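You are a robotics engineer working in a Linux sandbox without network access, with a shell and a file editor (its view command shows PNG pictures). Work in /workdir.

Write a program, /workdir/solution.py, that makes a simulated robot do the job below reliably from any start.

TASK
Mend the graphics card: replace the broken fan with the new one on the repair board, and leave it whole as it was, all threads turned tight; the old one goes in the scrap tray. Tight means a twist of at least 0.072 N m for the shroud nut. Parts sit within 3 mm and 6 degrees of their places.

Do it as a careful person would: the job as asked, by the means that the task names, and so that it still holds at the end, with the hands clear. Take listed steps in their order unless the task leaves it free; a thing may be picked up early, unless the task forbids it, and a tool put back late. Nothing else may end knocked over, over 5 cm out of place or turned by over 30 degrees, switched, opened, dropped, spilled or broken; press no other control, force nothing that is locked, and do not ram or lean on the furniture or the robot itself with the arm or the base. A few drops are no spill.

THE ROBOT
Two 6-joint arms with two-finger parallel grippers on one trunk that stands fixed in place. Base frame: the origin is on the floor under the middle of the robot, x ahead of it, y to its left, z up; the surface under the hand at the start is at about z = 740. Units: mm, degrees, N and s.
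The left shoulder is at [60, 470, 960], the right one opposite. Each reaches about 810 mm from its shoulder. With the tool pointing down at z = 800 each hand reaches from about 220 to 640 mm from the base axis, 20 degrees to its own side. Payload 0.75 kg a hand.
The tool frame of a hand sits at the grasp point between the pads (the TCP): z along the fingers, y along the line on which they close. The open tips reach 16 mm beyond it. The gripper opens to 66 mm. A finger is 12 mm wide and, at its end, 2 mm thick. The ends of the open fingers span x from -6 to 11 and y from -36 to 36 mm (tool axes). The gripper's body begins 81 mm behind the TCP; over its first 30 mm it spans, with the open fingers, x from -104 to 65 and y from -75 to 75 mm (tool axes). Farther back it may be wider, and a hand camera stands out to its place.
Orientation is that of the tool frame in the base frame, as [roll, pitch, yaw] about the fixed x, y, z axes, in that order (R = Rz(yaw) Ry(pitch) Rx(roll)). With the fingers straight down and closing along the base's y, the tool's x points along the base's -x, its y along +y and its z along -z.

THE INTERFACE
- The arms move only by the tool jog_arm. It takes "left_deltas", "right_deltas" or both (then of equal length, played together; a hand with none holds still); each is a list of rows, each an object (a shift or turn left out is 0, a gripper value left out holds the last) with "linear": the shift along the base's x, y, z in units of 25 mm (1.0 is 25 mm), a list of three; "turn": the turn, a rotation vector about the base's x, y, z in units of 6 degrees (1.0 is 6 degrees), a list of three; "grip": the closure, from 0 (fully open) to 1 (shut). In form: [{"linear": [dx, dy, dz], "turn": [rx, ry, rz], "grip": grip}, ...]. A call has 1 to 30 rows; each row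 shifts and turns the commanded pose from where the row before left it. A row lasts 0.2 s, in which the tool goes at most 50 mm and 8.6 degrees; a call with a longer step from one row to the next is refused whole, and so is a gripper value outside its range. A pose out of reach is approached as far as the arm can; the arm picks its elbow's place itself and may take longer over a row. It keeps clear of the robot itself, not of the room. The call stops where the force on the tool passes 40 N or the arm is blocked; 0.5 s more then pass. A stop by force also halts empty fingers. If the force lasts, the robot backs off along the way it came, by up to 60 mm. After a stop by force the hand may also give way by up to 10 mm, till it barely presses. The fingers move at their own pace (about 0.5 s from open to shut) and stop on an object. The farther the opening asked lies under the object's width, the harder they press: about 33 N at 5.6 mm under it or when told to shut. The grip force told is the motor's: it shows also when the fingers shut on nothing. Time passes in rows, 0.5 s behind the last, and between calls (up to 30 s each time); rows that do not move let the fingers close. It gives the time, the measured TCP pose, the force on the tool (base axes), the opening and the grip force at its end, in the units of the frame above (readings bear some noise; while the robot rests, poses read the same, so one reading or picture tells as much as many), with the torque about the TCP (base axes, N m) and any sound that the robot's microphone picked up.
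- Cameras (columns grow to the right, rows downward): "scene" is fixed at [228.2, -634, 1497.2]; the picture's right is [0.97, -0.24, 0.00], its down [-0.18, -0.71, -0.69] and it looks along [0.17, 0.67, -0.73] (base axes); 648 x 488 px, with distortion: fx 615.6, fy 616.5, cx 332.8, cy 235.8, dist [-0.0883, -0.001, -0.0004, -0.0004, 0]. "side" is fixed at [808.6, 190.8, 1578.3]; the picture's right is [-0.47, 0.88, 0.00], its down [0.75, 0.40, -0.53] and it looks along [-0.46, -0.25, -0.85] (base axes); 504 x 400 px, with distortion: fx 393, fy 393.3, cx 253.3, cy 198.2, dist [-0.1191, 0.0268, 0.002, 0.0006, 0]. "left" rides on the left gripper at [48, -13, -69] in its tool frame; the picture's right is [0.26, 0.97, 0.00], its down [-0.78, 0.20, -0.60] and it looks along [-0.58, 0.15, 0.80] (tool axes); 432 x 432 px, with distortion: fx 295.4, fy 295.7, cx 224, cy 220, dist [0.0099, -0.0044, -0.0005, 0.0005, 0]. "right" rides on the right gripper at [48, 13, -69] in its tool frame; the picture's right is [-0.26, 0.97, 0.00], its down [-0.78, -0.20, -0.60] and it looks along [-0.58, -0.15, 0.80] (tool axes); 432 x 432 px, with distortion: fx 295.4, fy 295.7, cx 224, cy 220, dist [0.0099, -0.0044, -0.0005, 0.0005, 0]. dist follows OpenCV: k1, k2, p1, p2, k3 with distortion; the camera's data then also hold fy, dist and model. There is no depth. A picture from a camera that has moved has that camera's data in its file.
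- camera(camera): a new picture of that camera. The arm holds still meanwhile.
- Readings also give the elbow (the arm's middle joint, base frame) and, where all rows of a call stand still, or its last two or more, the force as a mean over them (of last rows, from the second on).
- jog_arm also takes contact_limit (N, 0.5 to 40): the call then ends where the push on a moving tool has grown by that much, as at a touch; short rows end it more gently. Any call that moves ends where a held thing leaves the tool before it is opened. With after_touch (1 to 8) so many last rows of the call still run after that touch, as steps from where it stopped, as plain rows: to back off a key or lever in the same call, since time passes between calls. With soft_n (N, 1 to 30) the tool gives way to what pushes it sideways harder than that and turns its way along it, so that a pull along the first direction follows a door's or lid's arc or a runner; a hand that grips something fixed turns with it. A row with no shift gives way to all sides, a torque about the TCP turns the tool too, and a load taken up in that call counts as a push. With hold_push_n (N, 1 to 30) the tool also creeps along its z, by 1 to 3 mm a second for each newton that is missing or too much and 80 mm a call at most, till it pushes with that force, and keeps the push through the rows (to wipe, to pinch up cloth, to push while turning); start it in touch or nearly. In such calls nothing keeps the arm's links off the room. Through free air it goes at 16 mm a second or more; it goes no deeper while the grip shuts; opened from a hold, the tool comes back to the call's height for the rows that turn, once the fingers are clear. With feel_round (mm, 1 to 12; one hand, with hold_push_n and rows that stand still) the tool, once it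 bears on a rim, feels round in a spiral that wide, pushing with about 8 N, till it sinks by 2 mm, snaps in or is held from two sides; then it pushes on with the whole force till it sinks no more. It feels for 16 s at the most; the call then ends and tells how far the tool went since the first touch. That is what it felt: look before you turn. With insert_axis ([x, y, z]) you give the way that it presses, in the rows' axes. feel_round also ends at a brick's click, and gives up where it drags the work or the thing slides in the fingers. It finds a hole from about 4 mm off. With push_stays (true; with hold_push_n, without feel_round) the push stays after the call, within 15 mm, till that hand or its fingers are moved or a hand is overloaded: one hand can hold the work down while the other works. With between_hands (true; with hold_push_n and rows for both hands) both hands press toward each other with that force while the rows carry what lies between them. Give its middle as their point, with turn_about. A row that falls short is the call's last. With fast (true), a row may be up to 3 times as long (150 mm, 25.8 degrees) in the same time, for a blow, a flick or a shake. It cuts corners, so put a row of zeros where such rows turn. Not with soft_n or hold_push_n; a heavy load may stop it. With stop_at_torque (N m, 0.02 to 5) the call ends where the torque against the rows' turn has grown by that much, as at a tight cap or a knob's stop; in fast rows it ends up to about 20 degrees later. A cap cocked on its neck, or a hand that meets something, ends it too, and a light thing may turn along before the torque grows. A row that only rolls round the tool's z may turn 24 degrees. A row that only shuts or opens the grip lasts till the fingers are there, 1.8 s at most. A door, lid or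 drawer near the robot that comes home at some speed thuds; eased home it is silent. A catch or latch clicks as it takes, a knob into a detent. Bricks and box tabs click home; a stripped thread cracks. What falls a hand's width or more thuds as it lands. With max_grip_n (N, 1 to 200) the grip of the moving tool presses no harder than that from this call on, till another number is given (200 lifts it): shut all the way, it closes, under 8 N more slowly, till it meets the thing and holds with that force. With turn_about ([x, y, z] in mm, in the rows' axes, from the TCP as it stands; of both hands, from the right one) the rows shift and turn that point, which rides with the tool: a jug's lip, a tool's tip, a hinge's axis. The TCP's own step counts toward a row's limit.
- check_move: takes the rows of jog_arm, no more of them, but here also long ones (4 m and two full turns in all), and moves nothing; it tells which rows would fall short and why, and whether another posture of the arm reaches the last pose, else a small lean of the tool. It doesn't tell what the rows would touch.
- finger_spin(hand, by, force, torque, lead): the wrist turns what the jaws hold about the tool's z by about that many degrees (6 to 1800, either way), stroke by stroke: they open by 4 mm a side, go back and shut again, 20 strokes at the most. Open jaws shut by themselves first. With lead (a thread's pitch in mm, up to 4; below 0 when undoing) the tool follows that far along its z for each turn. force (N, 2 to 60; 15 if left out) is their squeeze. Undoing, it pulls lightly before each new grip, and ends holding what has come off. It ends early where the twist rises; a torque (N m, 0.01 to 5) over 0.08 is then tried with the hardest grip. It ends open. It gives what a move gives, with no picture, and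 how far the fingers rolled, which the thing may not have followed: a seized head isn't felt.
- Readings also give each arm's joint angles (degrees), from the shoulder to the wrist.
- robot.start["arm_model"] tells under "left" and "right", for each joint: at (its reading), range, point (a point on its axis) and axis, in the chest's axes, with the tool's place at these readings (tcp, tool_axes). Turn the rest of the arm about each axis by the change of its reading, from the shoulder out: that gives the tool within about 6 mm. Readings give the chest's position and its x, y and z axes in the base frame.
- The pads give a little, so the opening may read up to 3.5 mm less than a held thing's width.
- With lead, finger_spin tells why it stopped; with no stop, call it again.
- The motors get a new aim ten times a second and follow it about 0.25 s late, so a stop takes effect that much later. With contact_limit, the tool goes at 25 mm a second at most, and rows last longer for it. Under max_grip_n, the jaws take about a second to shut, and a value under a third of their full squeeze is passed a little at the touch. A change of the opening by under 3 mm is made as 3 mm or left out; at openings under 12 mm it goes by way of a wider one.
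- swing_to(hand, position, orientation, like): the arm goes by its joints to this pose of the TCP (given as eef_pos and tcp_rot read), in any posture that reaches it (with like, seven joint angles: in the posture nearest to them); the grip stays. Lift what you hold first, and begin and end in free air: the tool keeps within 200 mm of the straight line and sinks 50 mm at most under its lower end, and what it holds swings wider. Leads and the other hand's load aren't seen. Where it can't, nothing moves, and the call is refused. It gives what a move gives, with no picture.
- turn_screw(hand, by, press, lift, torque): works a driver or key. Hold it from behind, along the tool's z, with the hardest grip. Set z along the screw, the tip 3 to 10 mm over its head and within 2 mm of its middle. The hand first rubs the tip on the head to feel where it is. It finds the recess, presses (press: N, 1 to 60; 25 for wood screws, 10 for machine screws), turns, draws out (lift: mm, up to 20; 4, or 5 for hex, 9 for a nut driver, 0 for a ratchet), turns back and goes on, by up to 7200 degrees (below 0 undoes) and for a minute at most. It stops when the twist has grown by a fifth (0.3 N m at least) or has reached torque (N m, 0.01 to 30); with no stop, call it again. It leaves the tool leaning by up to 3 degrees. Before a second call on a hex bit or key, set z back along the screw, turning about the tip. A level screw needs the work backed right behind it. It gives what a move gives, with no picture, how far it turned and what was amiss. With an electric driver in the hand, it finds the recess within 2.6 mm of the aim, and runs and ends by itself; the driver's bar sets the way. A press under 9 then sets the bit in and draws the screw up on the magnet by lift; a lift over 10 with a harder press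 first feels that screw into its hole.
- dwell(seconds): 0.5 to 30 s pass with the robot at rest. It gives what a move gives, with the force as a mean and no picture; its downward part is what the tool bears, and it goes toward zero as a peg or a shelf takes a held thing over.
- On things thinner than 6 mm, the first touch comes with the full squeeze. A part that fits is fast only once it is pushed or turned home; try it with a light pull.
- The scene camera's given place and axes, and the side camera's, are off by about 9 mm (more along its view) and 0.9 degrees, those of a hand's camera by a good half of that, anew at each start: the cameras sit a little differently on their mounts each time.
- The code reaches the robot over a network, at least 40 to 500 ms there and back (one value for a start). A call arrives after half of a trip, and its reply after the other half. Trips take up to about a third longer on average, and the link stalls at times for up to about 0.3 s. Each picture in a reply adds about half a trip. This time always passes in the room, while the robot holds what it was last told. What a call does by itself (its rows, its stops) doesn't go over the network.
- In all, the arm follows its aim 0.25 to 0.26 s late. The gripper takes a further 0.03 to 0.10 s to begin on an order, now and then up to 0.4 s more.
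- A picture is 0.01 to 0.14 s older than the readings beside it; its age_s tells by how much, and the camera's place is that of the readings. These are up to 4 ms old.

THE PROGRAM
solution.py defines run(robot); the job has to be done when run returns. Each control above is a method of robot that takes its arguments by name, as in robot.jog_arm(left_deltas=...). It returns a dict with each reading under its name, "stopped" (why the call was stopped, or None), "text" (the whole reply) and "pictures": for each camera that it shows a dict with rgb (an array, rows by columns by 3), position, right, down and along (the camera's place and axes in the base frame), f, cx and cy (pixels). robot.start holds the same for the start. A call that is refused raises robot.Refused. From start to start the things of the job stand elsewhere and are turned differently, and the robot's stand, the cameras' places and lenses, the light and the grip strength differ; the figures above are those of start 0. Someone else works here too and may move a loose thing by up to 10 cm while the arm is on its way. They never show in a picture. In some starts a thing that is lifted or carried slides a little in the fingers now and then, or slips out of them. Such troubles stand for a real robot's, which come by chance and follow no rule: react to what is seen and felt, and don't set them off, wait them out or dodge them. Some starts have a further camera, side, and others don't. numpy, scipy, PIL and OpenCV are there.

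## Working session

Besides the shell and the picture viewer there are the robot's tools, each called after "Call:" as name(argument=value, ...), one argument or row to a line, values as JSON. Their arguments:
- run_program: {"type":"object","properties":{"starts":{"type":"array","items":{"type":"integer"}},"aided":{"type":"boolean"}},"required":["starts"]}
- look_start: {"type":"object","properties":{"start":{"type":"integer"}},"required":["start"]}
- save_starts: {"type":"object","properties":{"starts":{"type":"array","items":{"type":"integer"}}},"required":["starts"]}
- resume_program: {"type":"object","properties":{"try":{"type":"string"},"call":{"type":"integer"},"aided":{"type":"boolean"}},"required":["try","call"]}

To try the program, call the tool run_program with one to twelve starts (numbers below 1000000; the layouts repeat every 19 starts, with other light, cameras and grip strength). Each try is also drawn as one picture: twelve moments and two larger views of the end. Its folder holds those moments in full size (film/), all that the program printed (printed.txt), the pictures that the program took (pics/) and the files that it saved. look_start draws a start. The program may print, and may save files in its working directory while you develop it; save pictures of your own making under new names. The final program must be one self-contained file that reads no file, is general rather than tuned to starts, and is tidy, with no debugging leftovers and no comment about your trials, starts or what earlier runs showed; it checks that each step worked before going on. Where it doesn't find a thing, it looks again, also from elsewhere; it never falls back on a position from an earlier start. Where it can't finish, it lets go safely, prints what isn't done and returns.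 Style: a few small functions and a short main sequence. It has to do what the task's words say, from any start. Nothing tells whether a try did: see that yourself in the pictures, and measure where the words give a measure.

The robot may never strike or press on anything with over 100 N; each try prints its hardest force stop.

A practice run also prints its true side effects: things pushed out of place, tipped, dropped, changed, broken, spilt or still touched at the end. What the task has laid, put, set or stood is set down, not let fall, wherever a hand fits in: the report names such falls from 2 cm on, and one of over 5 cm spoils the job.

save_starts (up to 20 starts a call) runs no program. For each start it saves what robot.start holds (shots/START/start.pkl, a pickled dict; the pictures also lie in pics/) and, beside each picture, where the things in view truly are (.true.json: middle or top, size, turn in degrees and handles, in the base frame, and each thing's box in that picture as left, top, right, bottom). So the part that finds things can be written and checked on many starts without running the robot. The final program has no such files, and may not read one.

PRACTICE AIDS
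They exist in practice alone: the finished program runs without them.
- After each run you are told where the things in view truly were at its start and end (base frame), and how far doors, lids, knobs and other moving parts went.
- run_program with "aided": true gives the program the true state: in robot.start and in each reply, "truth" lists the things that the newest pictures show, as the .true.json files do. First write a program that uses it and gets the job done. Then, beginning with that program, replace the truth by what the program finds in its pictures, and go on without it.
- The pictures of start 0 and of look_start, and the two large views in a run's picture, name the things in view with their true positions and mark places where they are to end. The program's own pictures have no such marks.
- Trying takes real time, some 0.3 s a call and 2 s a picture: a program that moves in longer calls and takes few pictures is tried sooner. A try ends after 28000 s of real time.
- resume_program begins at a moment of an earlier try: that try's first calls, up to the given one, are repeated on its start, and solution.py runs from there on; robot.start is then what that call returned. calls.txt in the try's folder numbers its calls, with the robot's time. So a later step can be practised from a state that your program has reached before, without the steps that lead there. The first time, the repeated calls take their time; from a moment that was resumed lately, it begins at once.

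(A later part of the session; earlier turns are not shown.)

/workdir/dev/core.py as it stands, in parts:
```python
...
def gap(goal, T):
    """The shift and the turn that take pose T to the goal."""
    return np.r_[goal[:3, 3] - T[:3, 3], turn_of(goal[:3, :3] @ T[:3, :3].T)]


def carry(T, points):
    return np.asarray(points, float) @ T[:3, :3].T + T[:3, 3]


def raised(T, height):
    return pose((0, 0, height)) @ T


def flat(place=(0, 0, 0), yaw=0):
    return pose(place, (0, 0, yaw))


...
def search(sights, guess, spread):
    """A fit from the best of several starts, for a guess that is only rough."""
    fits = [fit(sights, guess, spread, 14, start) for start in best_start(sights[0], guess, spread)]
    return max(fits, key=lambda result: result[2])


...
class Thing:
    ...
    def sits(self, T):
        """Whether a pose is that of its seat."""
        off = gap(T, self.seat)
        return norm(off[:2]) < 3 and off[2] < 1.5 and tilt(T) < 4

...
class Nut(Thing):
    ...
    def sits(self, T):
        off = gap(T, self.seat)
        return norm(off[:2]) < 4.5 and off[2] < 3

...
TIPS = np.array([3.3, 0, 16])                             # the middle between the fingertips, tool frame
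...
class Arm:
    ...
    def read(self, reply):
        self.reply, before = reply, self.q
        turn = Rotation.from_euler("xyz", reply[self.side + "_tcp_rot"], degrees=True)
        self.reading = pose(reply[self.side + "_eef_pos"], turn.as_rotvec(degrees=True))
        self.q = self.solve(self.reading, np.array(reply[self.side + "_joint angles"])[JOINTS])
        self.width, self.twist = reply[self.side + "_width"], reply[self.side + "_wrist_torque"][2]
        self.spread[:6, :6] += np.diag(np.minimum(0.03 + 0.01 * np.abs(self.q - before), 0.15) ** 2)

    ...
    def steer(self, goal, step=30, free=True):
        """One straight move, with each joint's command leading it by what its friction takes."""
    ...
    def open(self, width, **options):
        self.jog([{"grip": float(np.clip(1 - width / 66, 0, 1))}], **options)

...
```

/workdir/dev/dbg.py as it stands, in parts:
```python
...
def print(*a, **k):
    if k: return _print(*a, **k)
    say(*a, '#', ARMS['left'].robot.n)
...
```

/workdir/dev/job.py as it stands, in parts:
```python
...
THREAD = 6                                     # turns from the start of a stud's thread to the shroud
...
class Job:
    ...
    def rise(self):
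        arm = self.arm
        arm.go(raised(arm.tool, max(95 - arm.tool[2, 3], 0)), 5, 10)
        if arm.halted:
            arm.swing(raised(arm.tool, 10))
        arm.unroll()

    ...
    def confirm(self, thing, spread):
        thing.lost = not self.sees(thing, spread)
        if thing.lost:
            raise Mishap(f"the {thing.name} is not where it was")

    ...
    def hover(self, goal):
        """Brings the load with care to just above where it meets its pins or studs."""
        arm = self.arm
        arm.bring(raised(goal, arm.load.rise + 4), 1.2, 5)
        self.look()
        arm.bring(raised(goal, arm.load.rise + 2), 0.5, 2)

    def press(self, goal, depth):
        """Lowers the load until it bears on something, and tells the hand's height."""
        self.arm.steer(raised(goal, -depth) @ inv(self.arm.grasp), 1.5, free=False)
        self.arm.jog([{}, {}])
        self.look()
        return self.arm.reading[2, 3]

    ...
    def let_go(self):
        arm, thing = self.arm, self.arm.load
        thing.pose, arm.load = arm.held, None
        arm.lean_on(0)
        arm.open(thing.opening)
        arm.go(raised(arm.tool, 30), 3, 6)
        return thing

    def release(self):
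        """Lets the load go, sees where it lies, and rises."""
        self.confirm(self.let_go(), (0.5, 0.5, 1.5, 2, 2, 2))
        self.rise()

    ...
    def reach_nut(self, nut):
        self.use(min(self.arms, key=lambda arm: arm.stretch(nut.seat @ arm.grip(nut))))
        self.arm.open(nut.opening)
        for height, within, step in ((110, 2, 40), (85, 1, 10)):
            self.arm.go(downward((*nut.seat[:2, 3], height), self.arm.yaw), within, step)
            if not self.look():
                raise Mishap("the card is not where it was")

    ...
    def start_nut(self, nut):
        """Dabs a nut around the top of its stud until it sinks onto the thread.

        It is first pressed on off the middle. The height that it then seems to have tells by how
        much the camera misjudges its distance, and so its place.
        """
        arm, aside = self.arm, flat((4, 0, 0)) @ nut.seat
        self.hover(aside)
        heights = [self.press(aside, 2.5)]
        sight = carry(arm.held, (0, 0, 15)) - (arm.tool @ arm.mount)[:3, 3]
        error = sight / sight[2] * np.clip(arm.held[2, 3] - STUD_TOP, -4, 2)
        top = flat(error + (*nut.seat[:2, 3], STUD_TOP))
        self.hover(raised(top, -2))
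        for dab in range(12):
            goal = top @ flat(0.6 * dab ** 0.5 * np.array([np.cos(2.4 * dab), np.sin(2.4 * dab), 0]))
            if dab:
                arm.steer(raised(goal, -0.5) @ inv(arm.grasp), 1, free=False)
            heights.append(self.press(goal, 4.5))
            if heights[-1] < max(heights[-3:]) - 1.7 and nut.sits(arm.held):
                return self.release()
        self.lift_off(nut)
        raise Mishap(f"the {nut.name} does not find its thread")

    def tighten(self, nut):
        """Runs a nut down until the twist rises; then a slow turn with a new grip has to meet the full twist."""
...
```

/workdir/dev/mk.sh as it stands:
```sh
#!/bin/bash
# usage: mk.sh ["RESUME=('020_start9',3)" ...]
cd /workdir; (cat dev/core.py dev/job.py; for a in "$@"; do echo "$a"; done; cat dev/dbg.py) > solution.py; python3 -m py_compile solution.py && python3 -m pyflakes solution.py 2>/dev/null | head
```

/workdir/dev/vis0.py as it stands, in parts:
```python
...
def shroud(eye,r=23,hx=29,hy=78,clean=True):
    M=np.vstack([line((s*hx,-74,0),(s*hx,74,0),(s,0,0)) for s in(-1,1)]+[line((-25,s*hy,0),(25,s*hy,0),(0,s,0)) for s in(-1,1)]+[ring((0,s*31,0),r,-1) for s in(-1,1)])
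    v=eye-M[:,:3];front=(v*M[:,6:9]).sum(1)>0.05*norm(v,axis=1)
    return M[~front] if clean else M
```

```bash
cd /workdir && cat dev/dbg.py; ls; ls runs 2>/dev/null | tail -15; sed -n 345,378p dev/core.py
```

```text
# ======================= DEV ONLY
import pickle, time, traceback, copy
np.set_printoptions(precision=2, suppress=True, linewidth=200)
LOG = []; STATE = []; GOS = []; SNAP = {}; ARMS = {}; JOB = []
VERBOSE = globals().get('VERBOSE', False); RESUME = globals().get('RESUME', None); STOP = globals().get('STOP', 99)
_lines = open('log.txt', 'w')
def note(*a):
    print(*a, file=_lines); _lines.flush()
_print = print
def say(*a):
    _print(*a); note(*a)
class Proxy:
    def __init__(s, robot):
        s._r = robot; s.start = robot.start; s.Refused = robot.Refused; s.n = 0; s.last = robot.start; s.truth = {}; s.t = 0; LOG.append(('start', {}, robot.start))
        s.now = robot.start
        if RESUME: s.start = pickle.load(open('/workdir/runs/%s/snap.pkl' % RESUME[0], 'rb'))[RESUME[-1]][1]
    def __getattr__(s, name):
        def f(**k):
            r = getattr(s._r, name)(**k); s.n += 1; LOG.append((name, k, r)); s.last = r; s.t = r.get('time') or s.t
            extra = [l[:160] for l in r['text'].split('\n') if not l.startswith(('time', 'left_', 'right_', 'chest', 'taken', 'left joints allow', 'right joints allow', 'stops so far'))]
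            if extra and name != 'check_move': note('  #', s.n, name, {a: b for a, b in k.items() if 'deltas' not in a and a not in ('position', 'orientation', 'like')}, extra)
            return r
        return f
_init = Arm.__init__
def init(s, *a, **k):
    _init(s, *a, **k); ARMS[s.side] = s
Arm.__init__ = init
THINGS = {}
_tinit = Thing.__init__
def tinit(s, *a, **k):
    _tinit(s, *a, **k); THINGS[s.name] = s
Thing.__init__ = tinit
def checkpoint(name):
    r = ARMS['left'].robot
    arms = {k: copy.deepcopy({a: (b.name if a == 'load' and b else b) for a, b in A.__dict__.items() if a != 'robot'}) for k, A in ARMS.items()}
    SNAP[name] = (r.n, r.start, arms, JOB[0].arm.side, {k: copy.deepcopy((t.pose, t.seat, t.lost)) for k, t in THINGS.items()})
    pickle.dump(SNAP, open('snap.pkl', 'wb'))
def restore(run, name):
    n, start, arms, side, things = pickle.load(open('/workdir/runs/%s/snap.pkl' % run, 'rb'))[name]
    robot = ARMS['left'].robot
    robot.n = n; robot.start = start; LOG[0] = ('start', {}, start); LOG.extend([('old', {}, {})] * n)
    for k, d in arms.items():
        A = ARMS[k]; A.__dict__.update(d)
        if A.load: A.load = THINGS[A.load]
    for k, v in things.items(): THINGS[k].pose, THINGS[k].seat, THINGS[k].lost = v
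    JOB[0].arm = ARMS[side]
def tr(name):
    name = {'new fan': 'fan', 'good fan': 'fan', 'shroud': 'fan shroud'}.get(name, 'shroud nut' if 'nut' in name else name)
    return [(*[int(v) for v in t['centre']], int(t['yaw']), t['tilt']) for t in ARMS['left'].robot.last.get('truth', []) if t['name'] == name and 'centre' in t]
def six(T): return np.r_[T[:3, 3], turn_of(T)]
def st(A, tag, name=None):
    name = name or (A.load.name if A.load else '')
    note(tag, A.side, '#', A.robot.n, 'load' if A.load else 'tool', six(A.held) if A.load else A.tool[:3, 3], 'roll %.1f' % A.rolled, 'w', A.width, 'z %.1f' % A.reading[2, 3], 'F', A.reply[A.side + '_ft_force'], A.reply[A.side + '_wrist_torque'][2], tr(name))
_go = Arm.go; MISS = []
def go(s, goal, *a, **k):
    n = s.robot.n; MISS.clear()
    try: r = _go(s, goal, *a, **k)
    except Mishap:
        note('  HELD', goal[:3, 3], a, *[m[:3] for m in MISS]); raise
    if VERBOSE or s.robot.n - n > 7: note('  go', s.side, goal[:3, 3], a, 'calls', s.robot.n - n, 'miss', gap(goal, s.tool), '#', s.robot.n)
    GOS.append((s.robot.n - n, a, k, gap(goal, s.tool), list(MISS), s.robot.n)); return r
Arm.go = go
_steer = Arm.steer
def steer(s, goal, step=30, free=True):
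    _steer(s, goal, step, free); MISS.append(gap(goal, s.tool))
    if not free: st(s, 'pressed')
Arm.steer = steer
_roll = Arm.roll_to
def roll(s, *a, **k):
    r = _roll(s, *a, **k)
    if s.width < 20: st(s, 'rolled', 'nut')
    return r
Arm.roll_to = roll
_pic = Arm.picture
def pic(s, *a, **k):
    STATE.append(dict(n=s.robot.n + 1, side=s.side, q=s.q.copy(), errors=s.errors.copy(), spread=s.spread.copy(), mount=s.mount.copy(), tool=s.tool, width=s.width, load=s.load and s.load.name, grasp=s.grasp, fits=[], things={k: t.pose for k, t in THINGS.items()}))
    p = _pic(s, *a, **k); p.n = s.robot.n
    if s.load and STATE[-1]['load'] != (STATE[-2]['load'] if len(STATE) > 1 else None): note('  tips', s.load.name, '%.1f' % carry(inv(s.grasp), hand_points(s.width))[:, 2].min(), 'sank', (s.tool - STATE[-2].get('located', STATE[-2]['tool']))[:3, 3] if len(STATE) > 1 else '')
    cv2.imwrite('n%04d.jpg' % p.n, p.rgb[:, :, ::-1].clip(0, 255).astype(np.uint8)); return p
Arm.picture = pic
_fit = fit
LASTFIT = []
def fit(*a, **k):
    r = _fit(*a, **k); LASTFIT.append(r[2:]); return r
_loc = Arm.locate
def loc(s, p, marks, *a, **k):
    T = s.tool; LASTFIT.clear(); r = _loc(s, p, marks, *a, **k)
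    note('  locate', s.side, '#', s.robot.n, r, '%d %.2f' % max(LASTFIT), len(LASTFIT), 'jump', gap(s.tool, T)); STATE[-1]['located'] = s.tool; STATE[-1]['marks'] = [m.name for m in marks]; return r
Arm.locate = loc
_refit = Thing.refit
def refit(s, p, view, start, spread, *a, **k):
    T, share = _refit(s, p, view, start, spread, *a, **k); held = any(A.load is s for A in ARMS.values())
    if share > 0.45 or held or max(spread) != 3 or spread[2] != 3: note('  held ' if held else '  refit', s.name, '#', getattr(p, 'n', ARMS['left'].robot.n), '%.2f' % share, 'by', six(inv(start) @ T), *(() if held else ('at', T[:3, 3])), tr(s.name))
    if STATE: STATE[-1]['fits'].append((s.name, view @ T, share))
    return T, share
Thing.refit = refit
_choose = Job.choose
def choose(s, thing, goals, most):
    r = _choose(s, thing, goals, most); note('  choose', thing.name, most, r and (r[0].side, *r[1:], 'cramped', s.cramped(thing.pose @ r[0].grip(thing, *r[1:]), thing))); return r
Job.choose = choose
_spot = Job.free_spot
def spot(s, thing, *a):
    r = _spot(s, thing, *a); note('  spot', thing.name, r[:2, 3]); return r
Job.free_spot = spot
_persist = Job.persist
COUNT = [0]
def persist(s, step, *things):
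    JOB[:] = [s]; i = COUNT[0]; COUNT[0] += 1
    if RESUME and i < RESUME[1]: return True
    if RESUME and i == RESUME[1]:
        restore(RESUME[0], RESUME[2] if len(RESUME) > 2 else RESUME[1])
        if 'AFTER' in globals(): AFTER(s)
    if i >= STOP: return True
    checkpoint(i); note('STEP', i, step.__name__, *[t.name for t in things], '#', s.robot.n, 't', s.robot.t, 'cpu %.0f' % time.process_time())
    return _persist(s, step, *things)
Job.persist = persist
def print(*a, **k):
    if k: return _print(*a, **k)
    say(*a, '#', ARMS['left'].robot.n)
_run = run
def run(robot):
    t = time.time(); c = time.process_time()
    try: _run(Proxy(robot))
    except Exception: say(traceback.format_exc())
    note('real %.0f cpu %.1f' % (time.time() - t, time.process_time() - c))
    pickle.dump((LOG, STATE), open('log.pkl', 'wb')); pickle.dump(GOS, open('gos.pkl', 'wb'))
__pycache__
a.png
b.png
dev
m0.png
m12.png
m18.png
m6.png
pics
runs
shots
solution.py
start0
043_start234
043_start305
043_start309
044_start231
044_start235
044_start236
044_start237
044_start238
044_start239
044_start240
044_start241
044_start242
044_start243
044_start244
044_start245
            farther = search(sights, guess, spread)
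            if farther[2] > 1.15 * hits:
                x, _, hits, share = farther
        T = start @ pose(x[:3], x[3:])
        samples = sum(len(outline) for _, outline in self.shape(inv(view @ T)[:3, 3]))
        return T, min(share, 2 * hits / samples, picture.weakest(view @ T, self.shape) + 0.2)

    def spot(self, picture, view, level=0):
        """Poses at a level, likeliest first, at which its outline follows the picture's edges."""
        ys, xs = np.mgrid[-420:420, -240:280]
        pixels = picture.project(carry(view, np.c_[xs.ravel(), ys.ravel(), np.full(xs.size, level + self.size[2])]))
        yaws = np.arange(0, self.symmetry, 250 / self.size.max())
        scores = np.zeros((len(yaws),) + xs.shape, np.float32)
        for layer, outline in self.shape(np.array([0, 0, 1e4])):
            plan = cv2.remap(picture.layers[layer], pixels.astype(np.float32).reshape(*xs.shape, 2), None, 1)
            slope = np.array(np.gradient(cv2.GaussianBlur(plan, (0, 0), 1.3))[::-1])
            slope *= picture.shows(pixels).reshape(xs.shape) / (norm(slope, axis=0) + 3)
            for score, yaw in zip(scores, yaws):
                turned = flat(yaw=yaw)
                columns, rows, _ = np.round(carry(turned, outline[:, :3]) + 85).astype(int).T
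                for part, out in zip(slope, carry(turned, outline[:, 6:]).T):
                    kernel = np.zeros((171, 171), np.float32)
                    np.add.at(kernel, (rows, columns), -out)
                    score += cv2.filter2D(part, -1, kernel, borderType=cv2.BORDER_CONSTANT)
        best = scores.max(0)
        for _ in range(4):
            cell = np.unravel_index(best.argmax(), best.shape)
            yield flat((xs[cell], ys[cell], level), wrapped(yaws[scores[:, cell[0], cell[1]].argmax()], self.symmetry))
            best[np.hypot(xs - xs[cell], ys - ys[cell]) < self.size[0] / 2] = 0


class Card(Thing):
    """The card in its brackets, known by its contacts and by the posts under its studs."""
```

```bash
cd /workdir && awk '/STEP 8/,0' runs/044_start237/log.txt | grep -E "STEP|pressed|does not|held  " | cut -c1-200 | head -90
```

```text
STEP 8 fasten left nut # 387 t 550.5 cpu 79
  held  left nut # 399 0.57 by [ 0.22 -0.44  0.41  0.06 -0.03 -0.  ] [(350, 145, 758, -172, 0), (344, -105, 758, -107, 0)]
  held  left nut # 402 0.49 by [-0.13 -0.3   0.77 -1.47 -0.04  0.  ] [(352, 143, 793, -172, 1), (344, -105, 758, -107, 0)]
  held  left nut # 407 0.59 by [ 0.12  0.14 -0.08  0.16  0.03  0.  ] [(343, 89, 819, -172, 1), (344, -105, 758, -107, 0)]
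  held  left nut # 410 0.41 by [-0.22  0.21  0.15  0.63  0.07  0.  ] [(346, 90, 812, -171, 1), (344, -105, 758, -107, 0)]
pressed left # 414 load [ 3.52 68.65 47.43 -0.05 -0.33  0.09] roll 34.7 w 14.2 z 815.8 F [2.5, -1.9, 11.6] -0.01 [(346, 90, 806, -171, 1), (344, -105, 758, -107, 0)]
  held  left nut # 416 0.39 by [-0.06  0.08 -0.05  0.54  0.16  0.  ] [(346, 90, 806, -171, 1), (344, -105, 758, -107, 0)]
  held  left nut # 419 0.46 by [ 0.1   0.09 -0.04  0.18 -0.05 -0.  ] [(344, 90, 812, -171, 0), (344, -105, 758, -107, 0)]
pressed left # 422 load [ 1.6  67.73 47.36 -0.34 -0.42  0.19] roll 34.9 w 14.2 z 815.8 F [-2.8, 4.5, 12.8] 0.04 [(345, 89, 807, -171, 1), (344, -105, 758, -107, 0)]
  held  left nut # 424 0.34 by [-0.1   0.13 -0.04  1.   -0.07 -0.  ] [(345, 89, 806, -171, 1), (344, -105, 758, -107, 0)]
pressed left # 425 load [ 0.4  67.98 48.13 -0.16 -0.14  0.04] roll 35.1 w 14.2 z 816.2 F [-0.2, 0.7, -1.9] -0.03 [(344, 90, 807, -171, 1), (344, -105, 758, -107, 0)]
pressed left # 426 load [ 1.88 66.9  47.68 -0.47 -0.44 -0.14] roll 35.2 w 14.2 z 815.8 F [-0.4, 1.1, 15.0] -0.04 [(345, 88, 806, -171, 2), (344, -105, 758, -107, 0)]
  held  left nut # 428 0.42 by [-0.14  0.46 -0.05  2.54  0.09  0.  ] [(345, 88, 806, -170, 2), (344, -105, 758, -107, 0)]
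pressed left # 429 load [ 1.83 66.49 47.89  0.01 -0.34  0.05] roll 36.4 w 14.2 z 816.4 F [5.5, -8.4, -2.7] -0.05 [(345, 88, 807, -170, 1), (344, -105, 758, -107, 0)]
pressed left # 430 load [ 2.89 66.39 47.26 -0.28 -0.44  0.27] roll 36.4 w 14.4 z 815.8 F [0.9, 1.0, 8.0] -0.05 [(346, 88, 806, -170, 1), (344, -105, 758, -107, 0)]
  held  left nut # 432 0.42 by [ 0.19  0.25  0.18  0.97 -0.03 -0.  ] [(346, 88, 807, -170, 1), (344, -105, 758, -107, 0)]
pressed left # 433 load [ 1.97 66.94 48.   -0.06 -0.2   0.09] roll 37.3 w 14.4 z 816.2 F [5.1, -9.2, -4.2] -0.02 [(345, 89, 807, -170, 0), (344, -105, 758, -107, 0)]
pressed left # 434 load [ 2.3  66.46 47.59 -0.26 -0.2   0.  ] roll 37.6 w 14.4 z 815.8 F [2.3, -3.4, 10.7] -0.02 [(345, 88, 806, -170, 1), (344, -105, 758, -107, 0)]
  held  left nut # 436 0.39 by [-0.23 -0.   -0.32  1.05  0.08  0.  ] [(345, 88, 806, -170, 0), (344, -105, 758, -107, 0)]
pressed left # 437 load [ 0.36 67.44 48.    0.32 -0.31  0.04] roll 37.6 w 14.4 z 816.7 F [4.9, -8.0, -3.3] -0.09 [(344, 89, 807, -170, 0), (344, -105, 758, -107, 0)]
pressed left # 438 load [ 1.19 65.41 47.07 -0.29 -0.41 -0.02] roll 38.0 w 14.4 z 815.8 F [0.9, 0.0, 9.0] 0.01 [(345, 87, 806, -170, 0), (344, -105, 758, -107, 0)]
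  held  left nut # 440 0.26 by [-0.05 -0.05  0.15  0.27  0.06  0.  ] [(345, 87, 806, -170, 0), (344, -105, 758, -107, 0)]
pressed left # 441 load [ 1.38 66.48 47.49 -0.07 -0.3  -0.11] roll 38.1 w 14.4 z 816.3 F [3.4, -5.3, -3.0] 0.03 [(345, 88, 807, -170, 1), (344, -105, 758, -107, 0)]
pressed left # 442 load [ 2.25 65.72 46.88 -0.27 -0.4   0.01] roll 38.1 w 14.4 z 815.7 F [-2.6, 4.3, 8.0] -0.01 [(346, 88, 806, -169, 1), (344, -105, 758, -107, 0)]
  held  left nut # 444 0.28 by [0.04 0.16 0.07 1.29 0.09 0.  ] [(346, 87, 806, -169, 1), (344, -105, 758, -107, 0)]
pressed left # 445 load [ 0.84 67.65 47.36  0.03 -0.11  0.11] roll 38.0 w 14.4 z 816.1 F [5.8, -8.2, -3.1] 0.05 [(344, 90, 807, -169, 1), (344, -105, 758, -107, 0)]
pressed left # 446 load [ 2.12 66.53 47.01 -0.38 -0.41  0.06] roll 38.2 w 14.4 z 815.8 F [1.9, -2.9, 7.2] 0.02 [(346, 89, 807, -169, 1), (344, -105, 758, -107, 0)]
  held  left nut # 448 0.44 by [0.14 0.41 0.62 1.35 0.07 0.  ] [(346, 89, 806, -169, 1), (344, -105, 758, -107, 0)]
pressed left # 449 load [ 2.09 65.12 47.7  -0.16 -0.14 -0.2 ] roll 39.4 w 14.4 z 815.9 F [6.2, -8.3, -3.7] -0.01 [(346, 87, 807, -170, 1), (344, -105, 758, -107, 0)]
pressed left # 450 load [ 3.25 64.45 47.35 -0.45 -0.44 -0.05] roll 39.3 w 14.4 z 815.6 F [3.6, -3.9, 7.7] -0.04 [(347, 86, 806, -169, 1), (344, -105, 758, -107, 0)]
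  held  left nut # 452 0.29 by [0.12 0.42 0.47 0.62 0.03 0.  ] [(347, 86, 806, -169, 1), (344, -105, 758, -107, 0)]
pressed left # 453 load [ 2.91 66.46 47.7  -0.15 -0.14 -0.04] roll 39.4 w 14.4 z 815.8 F [5.6, -8.8, -2.3] 0.0 [(347, 88, 807, -169, 1), (344, -105, 758, -107, 0)]
pressed left # 454 load [ 3.94 65.76 47.37 -0.46 -0.34 -0.1 ] roll 39.6 w 14.4 z 815.5 F [0.6, -1.7, 11.9] -0.04 [(348, 88, 806, -169, 1), (344, -105, 758, -107, 0)]
  held  left nut # 456 0.33 by [0.03 0.25 0.06 1.23 0.16 0.  ] [(348, 88, 806, -169, 1), (344, -105, 758, -107, 0)]
pressed left # 457 load [ 1.03 68.97 47.9  -0.25 -0.16  0.07] roll 39.4 w 14.4 z 815.9 F [7.2, -7.7, -2.3] -0.01 [(344, 91, 807, -169, 1), (344, -105, 758, -107, 0)]
pressed left # 458 load [ 2.32 68.11 47.24 -0.33 -0.57  0.23] roll 39.0 w 14.4 z 815.3 F [1.2, -1.7, 6.6] -0.03 [(346, 90, 806, -169, 1), (344, -105, 758, -107, 0)]
  held  left nut # 460 0.46 by [-0.1   0.44  0.23  1.78  0.25  0.01] [(346, 90, 806, -169, 1), (344, -105, 758, -107, 0)]
pressed left # 461 load [ 3.87 65.53 48.11 -0.08 -0.31  0.06] roll 40.6 w 14.4 z 815.9 F [5.6, -7.6, -1.9] -0.06 [(348, 87, 807, -169, 1), (344, -105, 758, -107, 0)]
pressed left # 462 load [ 5.32 64.01 46.25 -0.57 -0.71  0.15] roll 40.6 w 14.4 z 814.1 F [3.0, -3.9, 3.4] -0.03 [(349, 86, 805, -169, 1), (344, -105, 758, -107, 0)]
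  held  left nut # 464 0.28 by [ 0.3  -3.36  2.06  0.58  0.06  0.  ] [(349, 86, 805, -169, 1), (344, -105, 758, -107, 0)]
pressed left # 465 load [ 2.02 68.64 47.85 -0.33 -0.2  -0.2 ] roll 41.3 w 14.4 z 816.0 F [5.6, -8.2, -2.5] -0.03 [(346, 90, 807, -169, 1), (344, -105, 758, -107, 0)]
pressed left # 466 load [ 3.42 67.73 47.09 -0.52 -0.6  -0.12] roll 41.1 w 14.4 z 815.3 F [0.1, 1.0, 12.9] 0.04 [(347, 90, 806, -169, 1), (344, -105, 758, -107, 0)]
  held  left nut # 468 0.37 by [ 0.03 -0.02  0.06  0.27  0.2   0.  ] [(347, 89, 806, -169, 1), (344, -105, 758, -107, 0)]
pressed left # 469 load [ 4.65 65.57 50.76 -0.17 -0.62  0.07] roll 40.4 w 14.4 z 818.6 F [-0.7, 1.3, -3.9] -0.04 [(348, 88, 809, -169, 1), (344, -105, 758, -107, 0)]
  held  left nut # 470 0.45 by [-0.17  0.09  0.    0.19  0.18  0.  ] [(348, 88, 809, -169, 1), (344, -105, 758, -107, 0)]
pressed left # 471 load [ 4.45 64.97 52.34 -0.19 -0.54 -0.12] roll 40.6 w 14.4 z 820.2 F [5.5, -8.2, -4.0] -0.05 [(348, 87, 811, -169, 0), (344, -105, 758, -107, 0)]
  held  left nut # 472 0.47 by [-0.08 -0.1  -0.04 -0.08  0.28 -0.  ] [(348, 87, 811, -169, 0), (344, -105, 758, -107, 0)]
pressed left # 473 load [ 3.78 65.97 55.   -0.18 -0.15 -0.15] roll 40.7 w 14.4 z 822.9 F [4.4, -5.8, -4.8] -0.07 [(347, 88, 814, -169, 1), (344, -105, 758, -107, 0)]
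  held  left nut # 474 0.53 by [ 0.08 -0.01 -0.02 -0.03  0.02 -0.  ] [(347, 88, 814, -169, 1), (344, -105, 758, -107, 0)]
the left nut does not find its thread # 474
  held  left nut # 476 0.67 by [ 0.01 -0.04 -0.18  0.25  0.14  0.  ] [(349, 87, 819, -169, 1), (344, -105, 758, -107, 0)]
  held  left nut # 481 0.44 by [ 0.05 -0.04  0.24 -0.58  0.08 -0.  ] [(350, 148, 791, -169, 1), (344, -105, 758, -107, 0)]
  held  left nut # 483 0.53 by [ 0.12  0.02 -0.3   0.31  0.04  0.  ] [(348, 148, 767, -168, 1), (344, -105, 758, -107, 0)]
pressed left # 484 load [  5.17 123.39  -1.34  -0.44  -0.09  -0.16] roll 48.8 w 14.4 z 767.0 F [-2.8, 4.1, 5.8] -0.06 [(349, 145, 758, -168, 0), (344, -105, 758, -107, 0)]
  held  left nut # 511 0.54 by [ 0.28 -0.14  0.17 -0.26  0.15 -0.  ] [(349, 144, 758, -168, 0), (344, -105, 758, -107, 0)]
  held  left nut # 514 0.41 by [-0.21 -0.11  0.29 -0.46 -0.06  0.  ] [(351, 144, 793, -168, 1), (344, -105, 758, -107, 0)]
  held  left nut # 519 0.62 by [ 0.23  0.4   0.36  0.5  -0.05 -0.  ] [(345, 91, 823, -168, 1), (344, -105, 758, -107, 0)]
  held  left nut # 521 0.45 by [-0.08  0.08 -0.06  0.25 -0.09 -0.  ] [(347, 90, 813, -168, 1), (344, -105, 758, -107, 0)]
pressed left # 524 load [ 4.55 68.01 47.09 -0.2  -0.26  0.07] roll 35.5 w 14.4 z 815.6 F [1.4, -0.8, 14.0] 0.04 [(348, 90, 806, -168, 0), (344, -105, 758, -107, 0)]
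  held  left nut # 526 0.32 by [ 0.05  0.05 -0.04  0.47  0.24  0.  ] [(348, 90, 806, -168, 0), (344, -105, 758, -107, 0)]
  held  left nut # 529 0.34 by [-0.09  0.08 -0.07  0.69  0.09  0.  ] [(345, 90, 811, -168, 1), (344, -105, 758, -107, 0)]
pressed left # 532 load [-0.41 68.92 44.52  0.01 -0.28  0.17] roll 34.9 w 14.2 z 812.8 F [-1.8, 1.2, 4.5] 0.02 [(343, 91, 803, -167, 0), (344, -105, 758, -107, 0)]
  held  left nut # 534 0.45 by [-0.01  0.08  0.04  0.41  0.17  0.  ] [(343, 91, 803, -167, 0), (344, -105, 758, -107, 0)]
STEP 9 fasten right nut # 619 t 890.3 cpu 114
  held  right nut # 633 0.60 by [0.42 0.24 0.44 0.2  0.21 0.  ] [(343, 91, 799, -176, 0), (344, -104, 758, -107, 0)]
  held  right nut # 636 0.59 by [-0.04  0.25  0.5   1.13 -0.08 -0.  ] [(343, 91, 799, -176, 0), (343, -107, 791, -107, 1)]
  held  right nut # 641 0.62 by [ 0.02 -0.31 -0.05 -0.74 -0.11  0.  ] [(343, 91, 799, -176, 0), (341, -49, 823, -108, 0)]
  held  right nut # 643 0.53 by [ 0.02 -0.01 -0.01 -0.12 -0.01  0.  ] [(343, 91, 799, -176, 0), (347, -47, 814, -108, 0)]
pressed right # 646 load [  4.81 -67.92  46.89   0.27  -0.13  -0.12] roll -36.3 w 14.2 z 817.0 F [1.3, 0.5, 14.6] 0.01 [(343, 91, 799, -176, 0), (347, -47, 807, -108, 1)]
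  held  right nut # 648 0.53 by [-0.18 -0.02 -0.1  -0.26 -0.01  0.  ] [(343, 91, 799, -176, 0), (348, -47, 807, -108, 1)]
  held  right nut # 653 0.47 by [ 0.04  0.   -0.01  0.03  0.05  0.  ] [(343, 91, 799, -176, 0), (342, -48, 813, -108, 0)]
pressed right # 657 load [  0.88 -67.94  43.65   0.25   0.11  -0.09] roll -36.2 w 14.2 z 813.8 F [2.3, 4.2, 7.8] 0.05 [(343, 91, 799, -176, 0), (343, -47, 803, -108, 0)]
  held  right nut # 659 0.61 by [-0.02 -0.15 -0.06 -0.82  0.04 -0.  ] [(343, 91, 799, -176, 0), (343, -47, 803, -108, 0)]
STEP 10 withdraw # 744 t 1103.5 cpu 117
```

```bash
cd /workdir && cat > dev/t60.py <<'E'
import re,glob,numpy as np
np.set_printoptions(precision=1,suppress=True,linewidth=200)
for f in sorted(glob.glob('runs/0[34]*/log.txt')):
    L=open(f).read().split('\n'); seq=[]; on=False
    def flush():
        global seq
        if len(seq)>=4:
            s=np.array(seq); stud=np.array([0,69*np.sign(s[0,1])])
            d=s[1::2]; k=np.arange(len(d))
            sp=0.6*k[:,None]**.5*np.c_[np.cos(2.4*k),np.sin(2.4*k)]
            m=(d[:,:2]-stud-sp)[:12]
            print(f[5:-8],'L' if stud[1]>0 else 'R',len(d),'first',m[0],'mean rest',m[1:].mean(0),'sd',m[1:].std(0),'last',d[-1,:3]-[*stud,0])
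        seq=[]
    for l in L:
        if l.startswith('STEP'):
            flush(); on='fasten' in l
        if on and l.startswith('pressed') and 'load' in l:
            v=[float(x) for x in re.search(r'load \[(.*?)\]',l).group(1).split()]
            if v[2]>30: seq.append(v[:3])
        if l.startswith('the '): flush()
    flush()
E
python3 dev/t60.py
```

```text
033_start110 L 2 first [-0.2  0.8] mean rest [ 0.6 -1.5] sd [0. 0.] last [ 0.2 -1.1 42.1]
033_start110 R 4 first [0.9 0.4] mean rest [-0.4 -0.6] sd [1.  1.1] last [-1.1 -0.6 42.5]
033_start112 R 2 first [-0.3  1.1] mean rest [1.1 1.1] sd [0. 0.] last [ 0.7  1.5 43. ]
033_start114 L 3 first [-0.6  0.1] mean rest [0.4 0.1] sd [0.5 1.4] last [-0.   0.6 45.1]
033_start114 L 4 first [ 1.1 -0.9] mean rest [ 0.7 -0.6] sd [1.  0.8] last [ 0.2  0.7 44.9]
033_start114 L 4 first [1.2 0.6] mean rest [ 0.4 -0.2] sd [0.5 0.7] last [ 0.4  0.4 44.1]
033_start114 L 4 first [-0.1  0.5] mean rest [ 0.3 -0.5] sd [0.5 0.9] last [ 0.6 -0.2 44.9]
033_start115 R 4 first [2.  2.7] mean rest [0.6 2.8] sd [1.2 1.5] last [-0.3  2.8 43.8]
033_start116 R 4 first [-0.5  0.4] mean rest [-0.1  0.1] sd [0.3 0.9] last [ 0.7  0.2 41.8]
033_start116 R 2 first [-0. -0.] mean rest [0.3 0.6] sd [0. 0.] last [-0.1  1.  41.8]
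033_start117 L 2 first [ 1.  -0.4] mean rest [ 0.2 -2.2] sd [0. 0.] last [-0.3 -1.8 44. ]
037_start203 L 2 first [1.4 1.3] mean rest [-0.2  0.8] sd [0. 0.] last [-0.6  1.2 43.7]
037_start203 R 2 first [-0.1  0.1] mean rest [-0.2  0.5] sd [0. 0.] last [-0.7  0.9 43. ]
037_start206 L 13 first [0.5 0.1] mean rest [ 1.2 -0.2] sd [0.8 0.8] last [ 0.6  2.9 49.6]
037_start206 L 13 first [ 1.  -0.7] mean rest [ 1.5 -1.3] sd [0.8 0.8] last [ 1.8 -0.5 51.5]
037_start209 L 3 first [ 0.5 -0. ] mean rest [ 0.7 -1.3] sd [1.  1.3] last [-0.2 -0.9 42.9]
037_start211 L 5 first [ 0.8 -0.4] mean rest [1.9 0.8] sd [0.7 1. ] last [ 0.4  1.5 42.9]
037_start211 R 7 first [0.7 0.7] mean rest [0.6 0. ] sd [0.6 0.4] last [ 0.   1.9 41.5]
038_start206 L 2 first [ 0.5 -1.7] mean rest [-0.1 -1.3] sd [0. 0.] last [-0.5 -0.9 41.9]
038_start206 R 2 first [0.8 1.7] mean rest [0.2 0.6] sd [0. 0.] last [-0.2  1.  42.8]
038_start214 R 2 first [0.3 1.7] mean rest [1.  2.6] sd [0. 0.] last [ 0.6  3.  44.7]
038_start215 L 8 first [1.8 0.5] mean rest [2.1 1. ] sd [0.8 0.7] last [-0.2  1.  42.5]
038_start216 L 3 first [ 0.6 -1.3] mean rest [ 0.5 -1.1] sd [0.3 0.8] last [ 0.3 -1.1 44.2]
038_start217 R 5 first [0.9 1.4] mean rest [1.6 2. ] sd [0.9 0.3] last [-0.9  2.  43.9]
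038_start218 L 2 first [ 0.3 -0.6] mean rest [ 0.5 -1. ] sd [0. 0.] last [ 0.1 -0.6 44.2]
038_start220 L 2 first [ 0.7 -0.1] mean rest [ 0.3 -1.9] sd [0. 0.] last [-0.2 -1.5 44.6]
038_start221 R 5 first [1.5 2.2] mean rest [2.  2.4] sd [0.6 0.8] last [ 0.2  1.3 42.7]
039_start100 L 3 first [ 0.9 -1.6] mean rest [ 1.  -1.7] sd [1.2 1.8] last [-0.2 -0.7 42.6]
039_start115 L 10 first [ 0.3 -1.5] mean rest [ 1.7 -2.3] sd [0.5 0.7] last [-0.3 -1.2 44.5]
043_start230 R 3 first [0.1 1.9] mean rest [0.5 1.3] sd [0.1 0.9] last [ 0.5 -0.4 42.7]
043_start231 L 13 first [ 1.4 -2.3] mean rest [ 2.  -3.1] sd [0.5 0.9] last [ 1.9 -1.4 51.2]
043_start231 L 13 first [ 0.8 -1.7] mean rest [ 1.2 -2.3] sd [0.6 0.6] last [-0.7  0.1 47.3]
043_start231 R 13 first [2.2 3.2] mean rest [1.8 4.4] sd [0.8 1.1] last [-1.3  7.  52.7]
043_start309 L 3 first [ 0.8 -0.9] mean rest [ 0.1 -0.5] sd [0.5 1.1] last [-0.4 -0.2 44. ]
043_start309 R 2 first [-0. -1.] mean rest [-1.   0.6] sd [0. 0.] last [-1.4  1.  44.5]
044_start237 L 13 first [ 1.6 -1.3] mean rest [ 2.8 -2.9] sd [1.  0.7] last [ 4.5 -4.  52.3]
044_start240 R 8 first [2.7 2.2] mean rest [1.4 2.1] sd [0.6 0.8] last [ 0.2  0.5 44.6]
044_start243 L 2 first [ 0.4 -1.1] mean rest [ 0.2 -1.1] sd [0. 0.] last [-0.3 -0.7 42.7]
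044_start245 R 5 first [1.6 2.1] mean rest [1.5 2.2] sd [0.4 0.7] last [ 0.3  0.8 44.2]
```

```bash
cd /workdir && python3 - <<'E'
s=open('dev/job.py').read()
old='''        self.hover(raised(top, -2))
        for dab in range(12):
            goal = top @ flat(0.6 * dab ** 0.5 * np.array([np.cos(2.4 * dab), np.sin(2.4 * dab), 0]))
            if dab:
                arm.steer(raised(goal, -0.5) @ inv(arm.grasp), 1, free=False)
            heights.append(self.press(goal, 4.5))
            if heights[-1] < max(heights[-3:]) - 1.7 and nut.sits(arm.held):
                return self.release()
'''
new='''        self.hover(raised(top, -2))
        drift = np.zeros(3)
        for dab in range(12):
            goal = top @ flat(0.6 * dab ** 0.5 * np.array([np.cos(2.4 * dab), np.sin(2.4 * dab), 0]))
            aim = flat(-drift) @ goal
            if dab:
                arm.steer(raised(aim, -0.5) @ inv(arm.grasp), 1, free=False)
            heights.append(self.press(aim, 4.5))
            if heights[-1] < max(heights[-3:]) - 1.7 and nut.sits(arm.held):
                return self.release()
            drift[:2] = (drift[:2] + 0.5 * gap(arm.held, goal)[:2]).clip(-3, 3)
'''
assert old in s; s=s.replace(old,new)
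old='''        self.confirm(self.let_go(), (0.5, 0.5, 1.5, 2, 2, 2))
'''
new='''        thing = self.let_go()
        doubt = thing.size[0] / 32
        self.confirm(thing, (doubt, doubt, 1.5, 2, 2, 2))
'''
assert old in s; s=s.replace(old,new)
open('dev/job.py','w').write(s)
E
grep -h -B3 -A6 "not tight" runs/044_start235/log.txt | cut -c1-220
```

```text
  # 673 jog_arm {'stop_at_torque': 0.08000000000000002} ['stopped in row 26 (left hand): the torque grew by the amount asked; the commanded pose is now the measured one']
rolled left # 673 tool [ -0.1  -69.58  58.82] roll 85.1 w 12.9 z 808.3 F [4.9, -5.3, 4.6] -0.16 [(393, 142, 799, 144, 0), (393, 4, 800, 174, 0)]
rolled left # 676 tool [ -0.17 -69.27  59.25] roll 113.4 w 13.3 z 808.7 F [0.3, -0.6, 0.8] 0.05 [(394, 142, 799, 144, 0), (393, 4, 801, 146, 0)]
the right nut is not tight # 680
  locate left # 686 True 71 0.91 1 jump [-0.52  0.16 -0.8   0.07  0.08  0.08]
  locate left # 690 True 71 0.91 1 jump [ 0.02 -0.03 -1.22  0.1   0.08 -0.03]
rolled left # 699 tool [ -0.3  -68.6   67.84] roll 132.5 w 14.5 z 819.3 F [0.8, -1.5, 0.0] 0.02 [(393, 142, 799, 144, 0), (393, 4, 800, -149, 0)]
rolled left # 708 tool [  0.31 -68.55  64.27] roll 132.6 w 14.5 z 815.8 F [-6.3, 9.7, -0.3] 0.02 [(393, 142, 799, 144, 0), (393, 4, 799, -85, 0)]
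  # 719 jog_arm {'stop_at_torque': 0.08000000000000002} ['stopped in row 14 (left hand): the torque grew by the amount asked; the commanded pose is now the measured one']
rolled left # 719 tool [ -0.45 -68.19  64.84] roll -42.4 w 14.5 z 816.5 F [-0.4, -0.4, 1.1] -0.08 [(393, 142, 799, 144, 0), (393, 4, 799, 155, 0)]
```

```bash
cd /workdir && python3 - <<'E'
s=open('dev/job.py').read()
old='''        arm.open(nut.opening)
        self.rise()
        if not tight or nut.turns < THREAD - 1:
'''
new='''        rubbing = carry(inv(self.shroud.seat) @ arm.tool, TIPS)[2] < self.shroud.size[2] + 3
        arm.open(nut.opening)
        self.rise()
        if not tight or rubbing or nut.turns < THREAD - 1:
'''
assert old in s; s=s.replace(old,new)
open('dev/job.py','w').write(s)
E
cp dev/core.py dev/core_v11.py; cp dev/job.py dev/job_v11.py; dev/mk.sh; du -sh runs; df -h . | tail -1
```

```text
4.6G	runs
/dev/vda        252G  6.1G   76G   8% /
```

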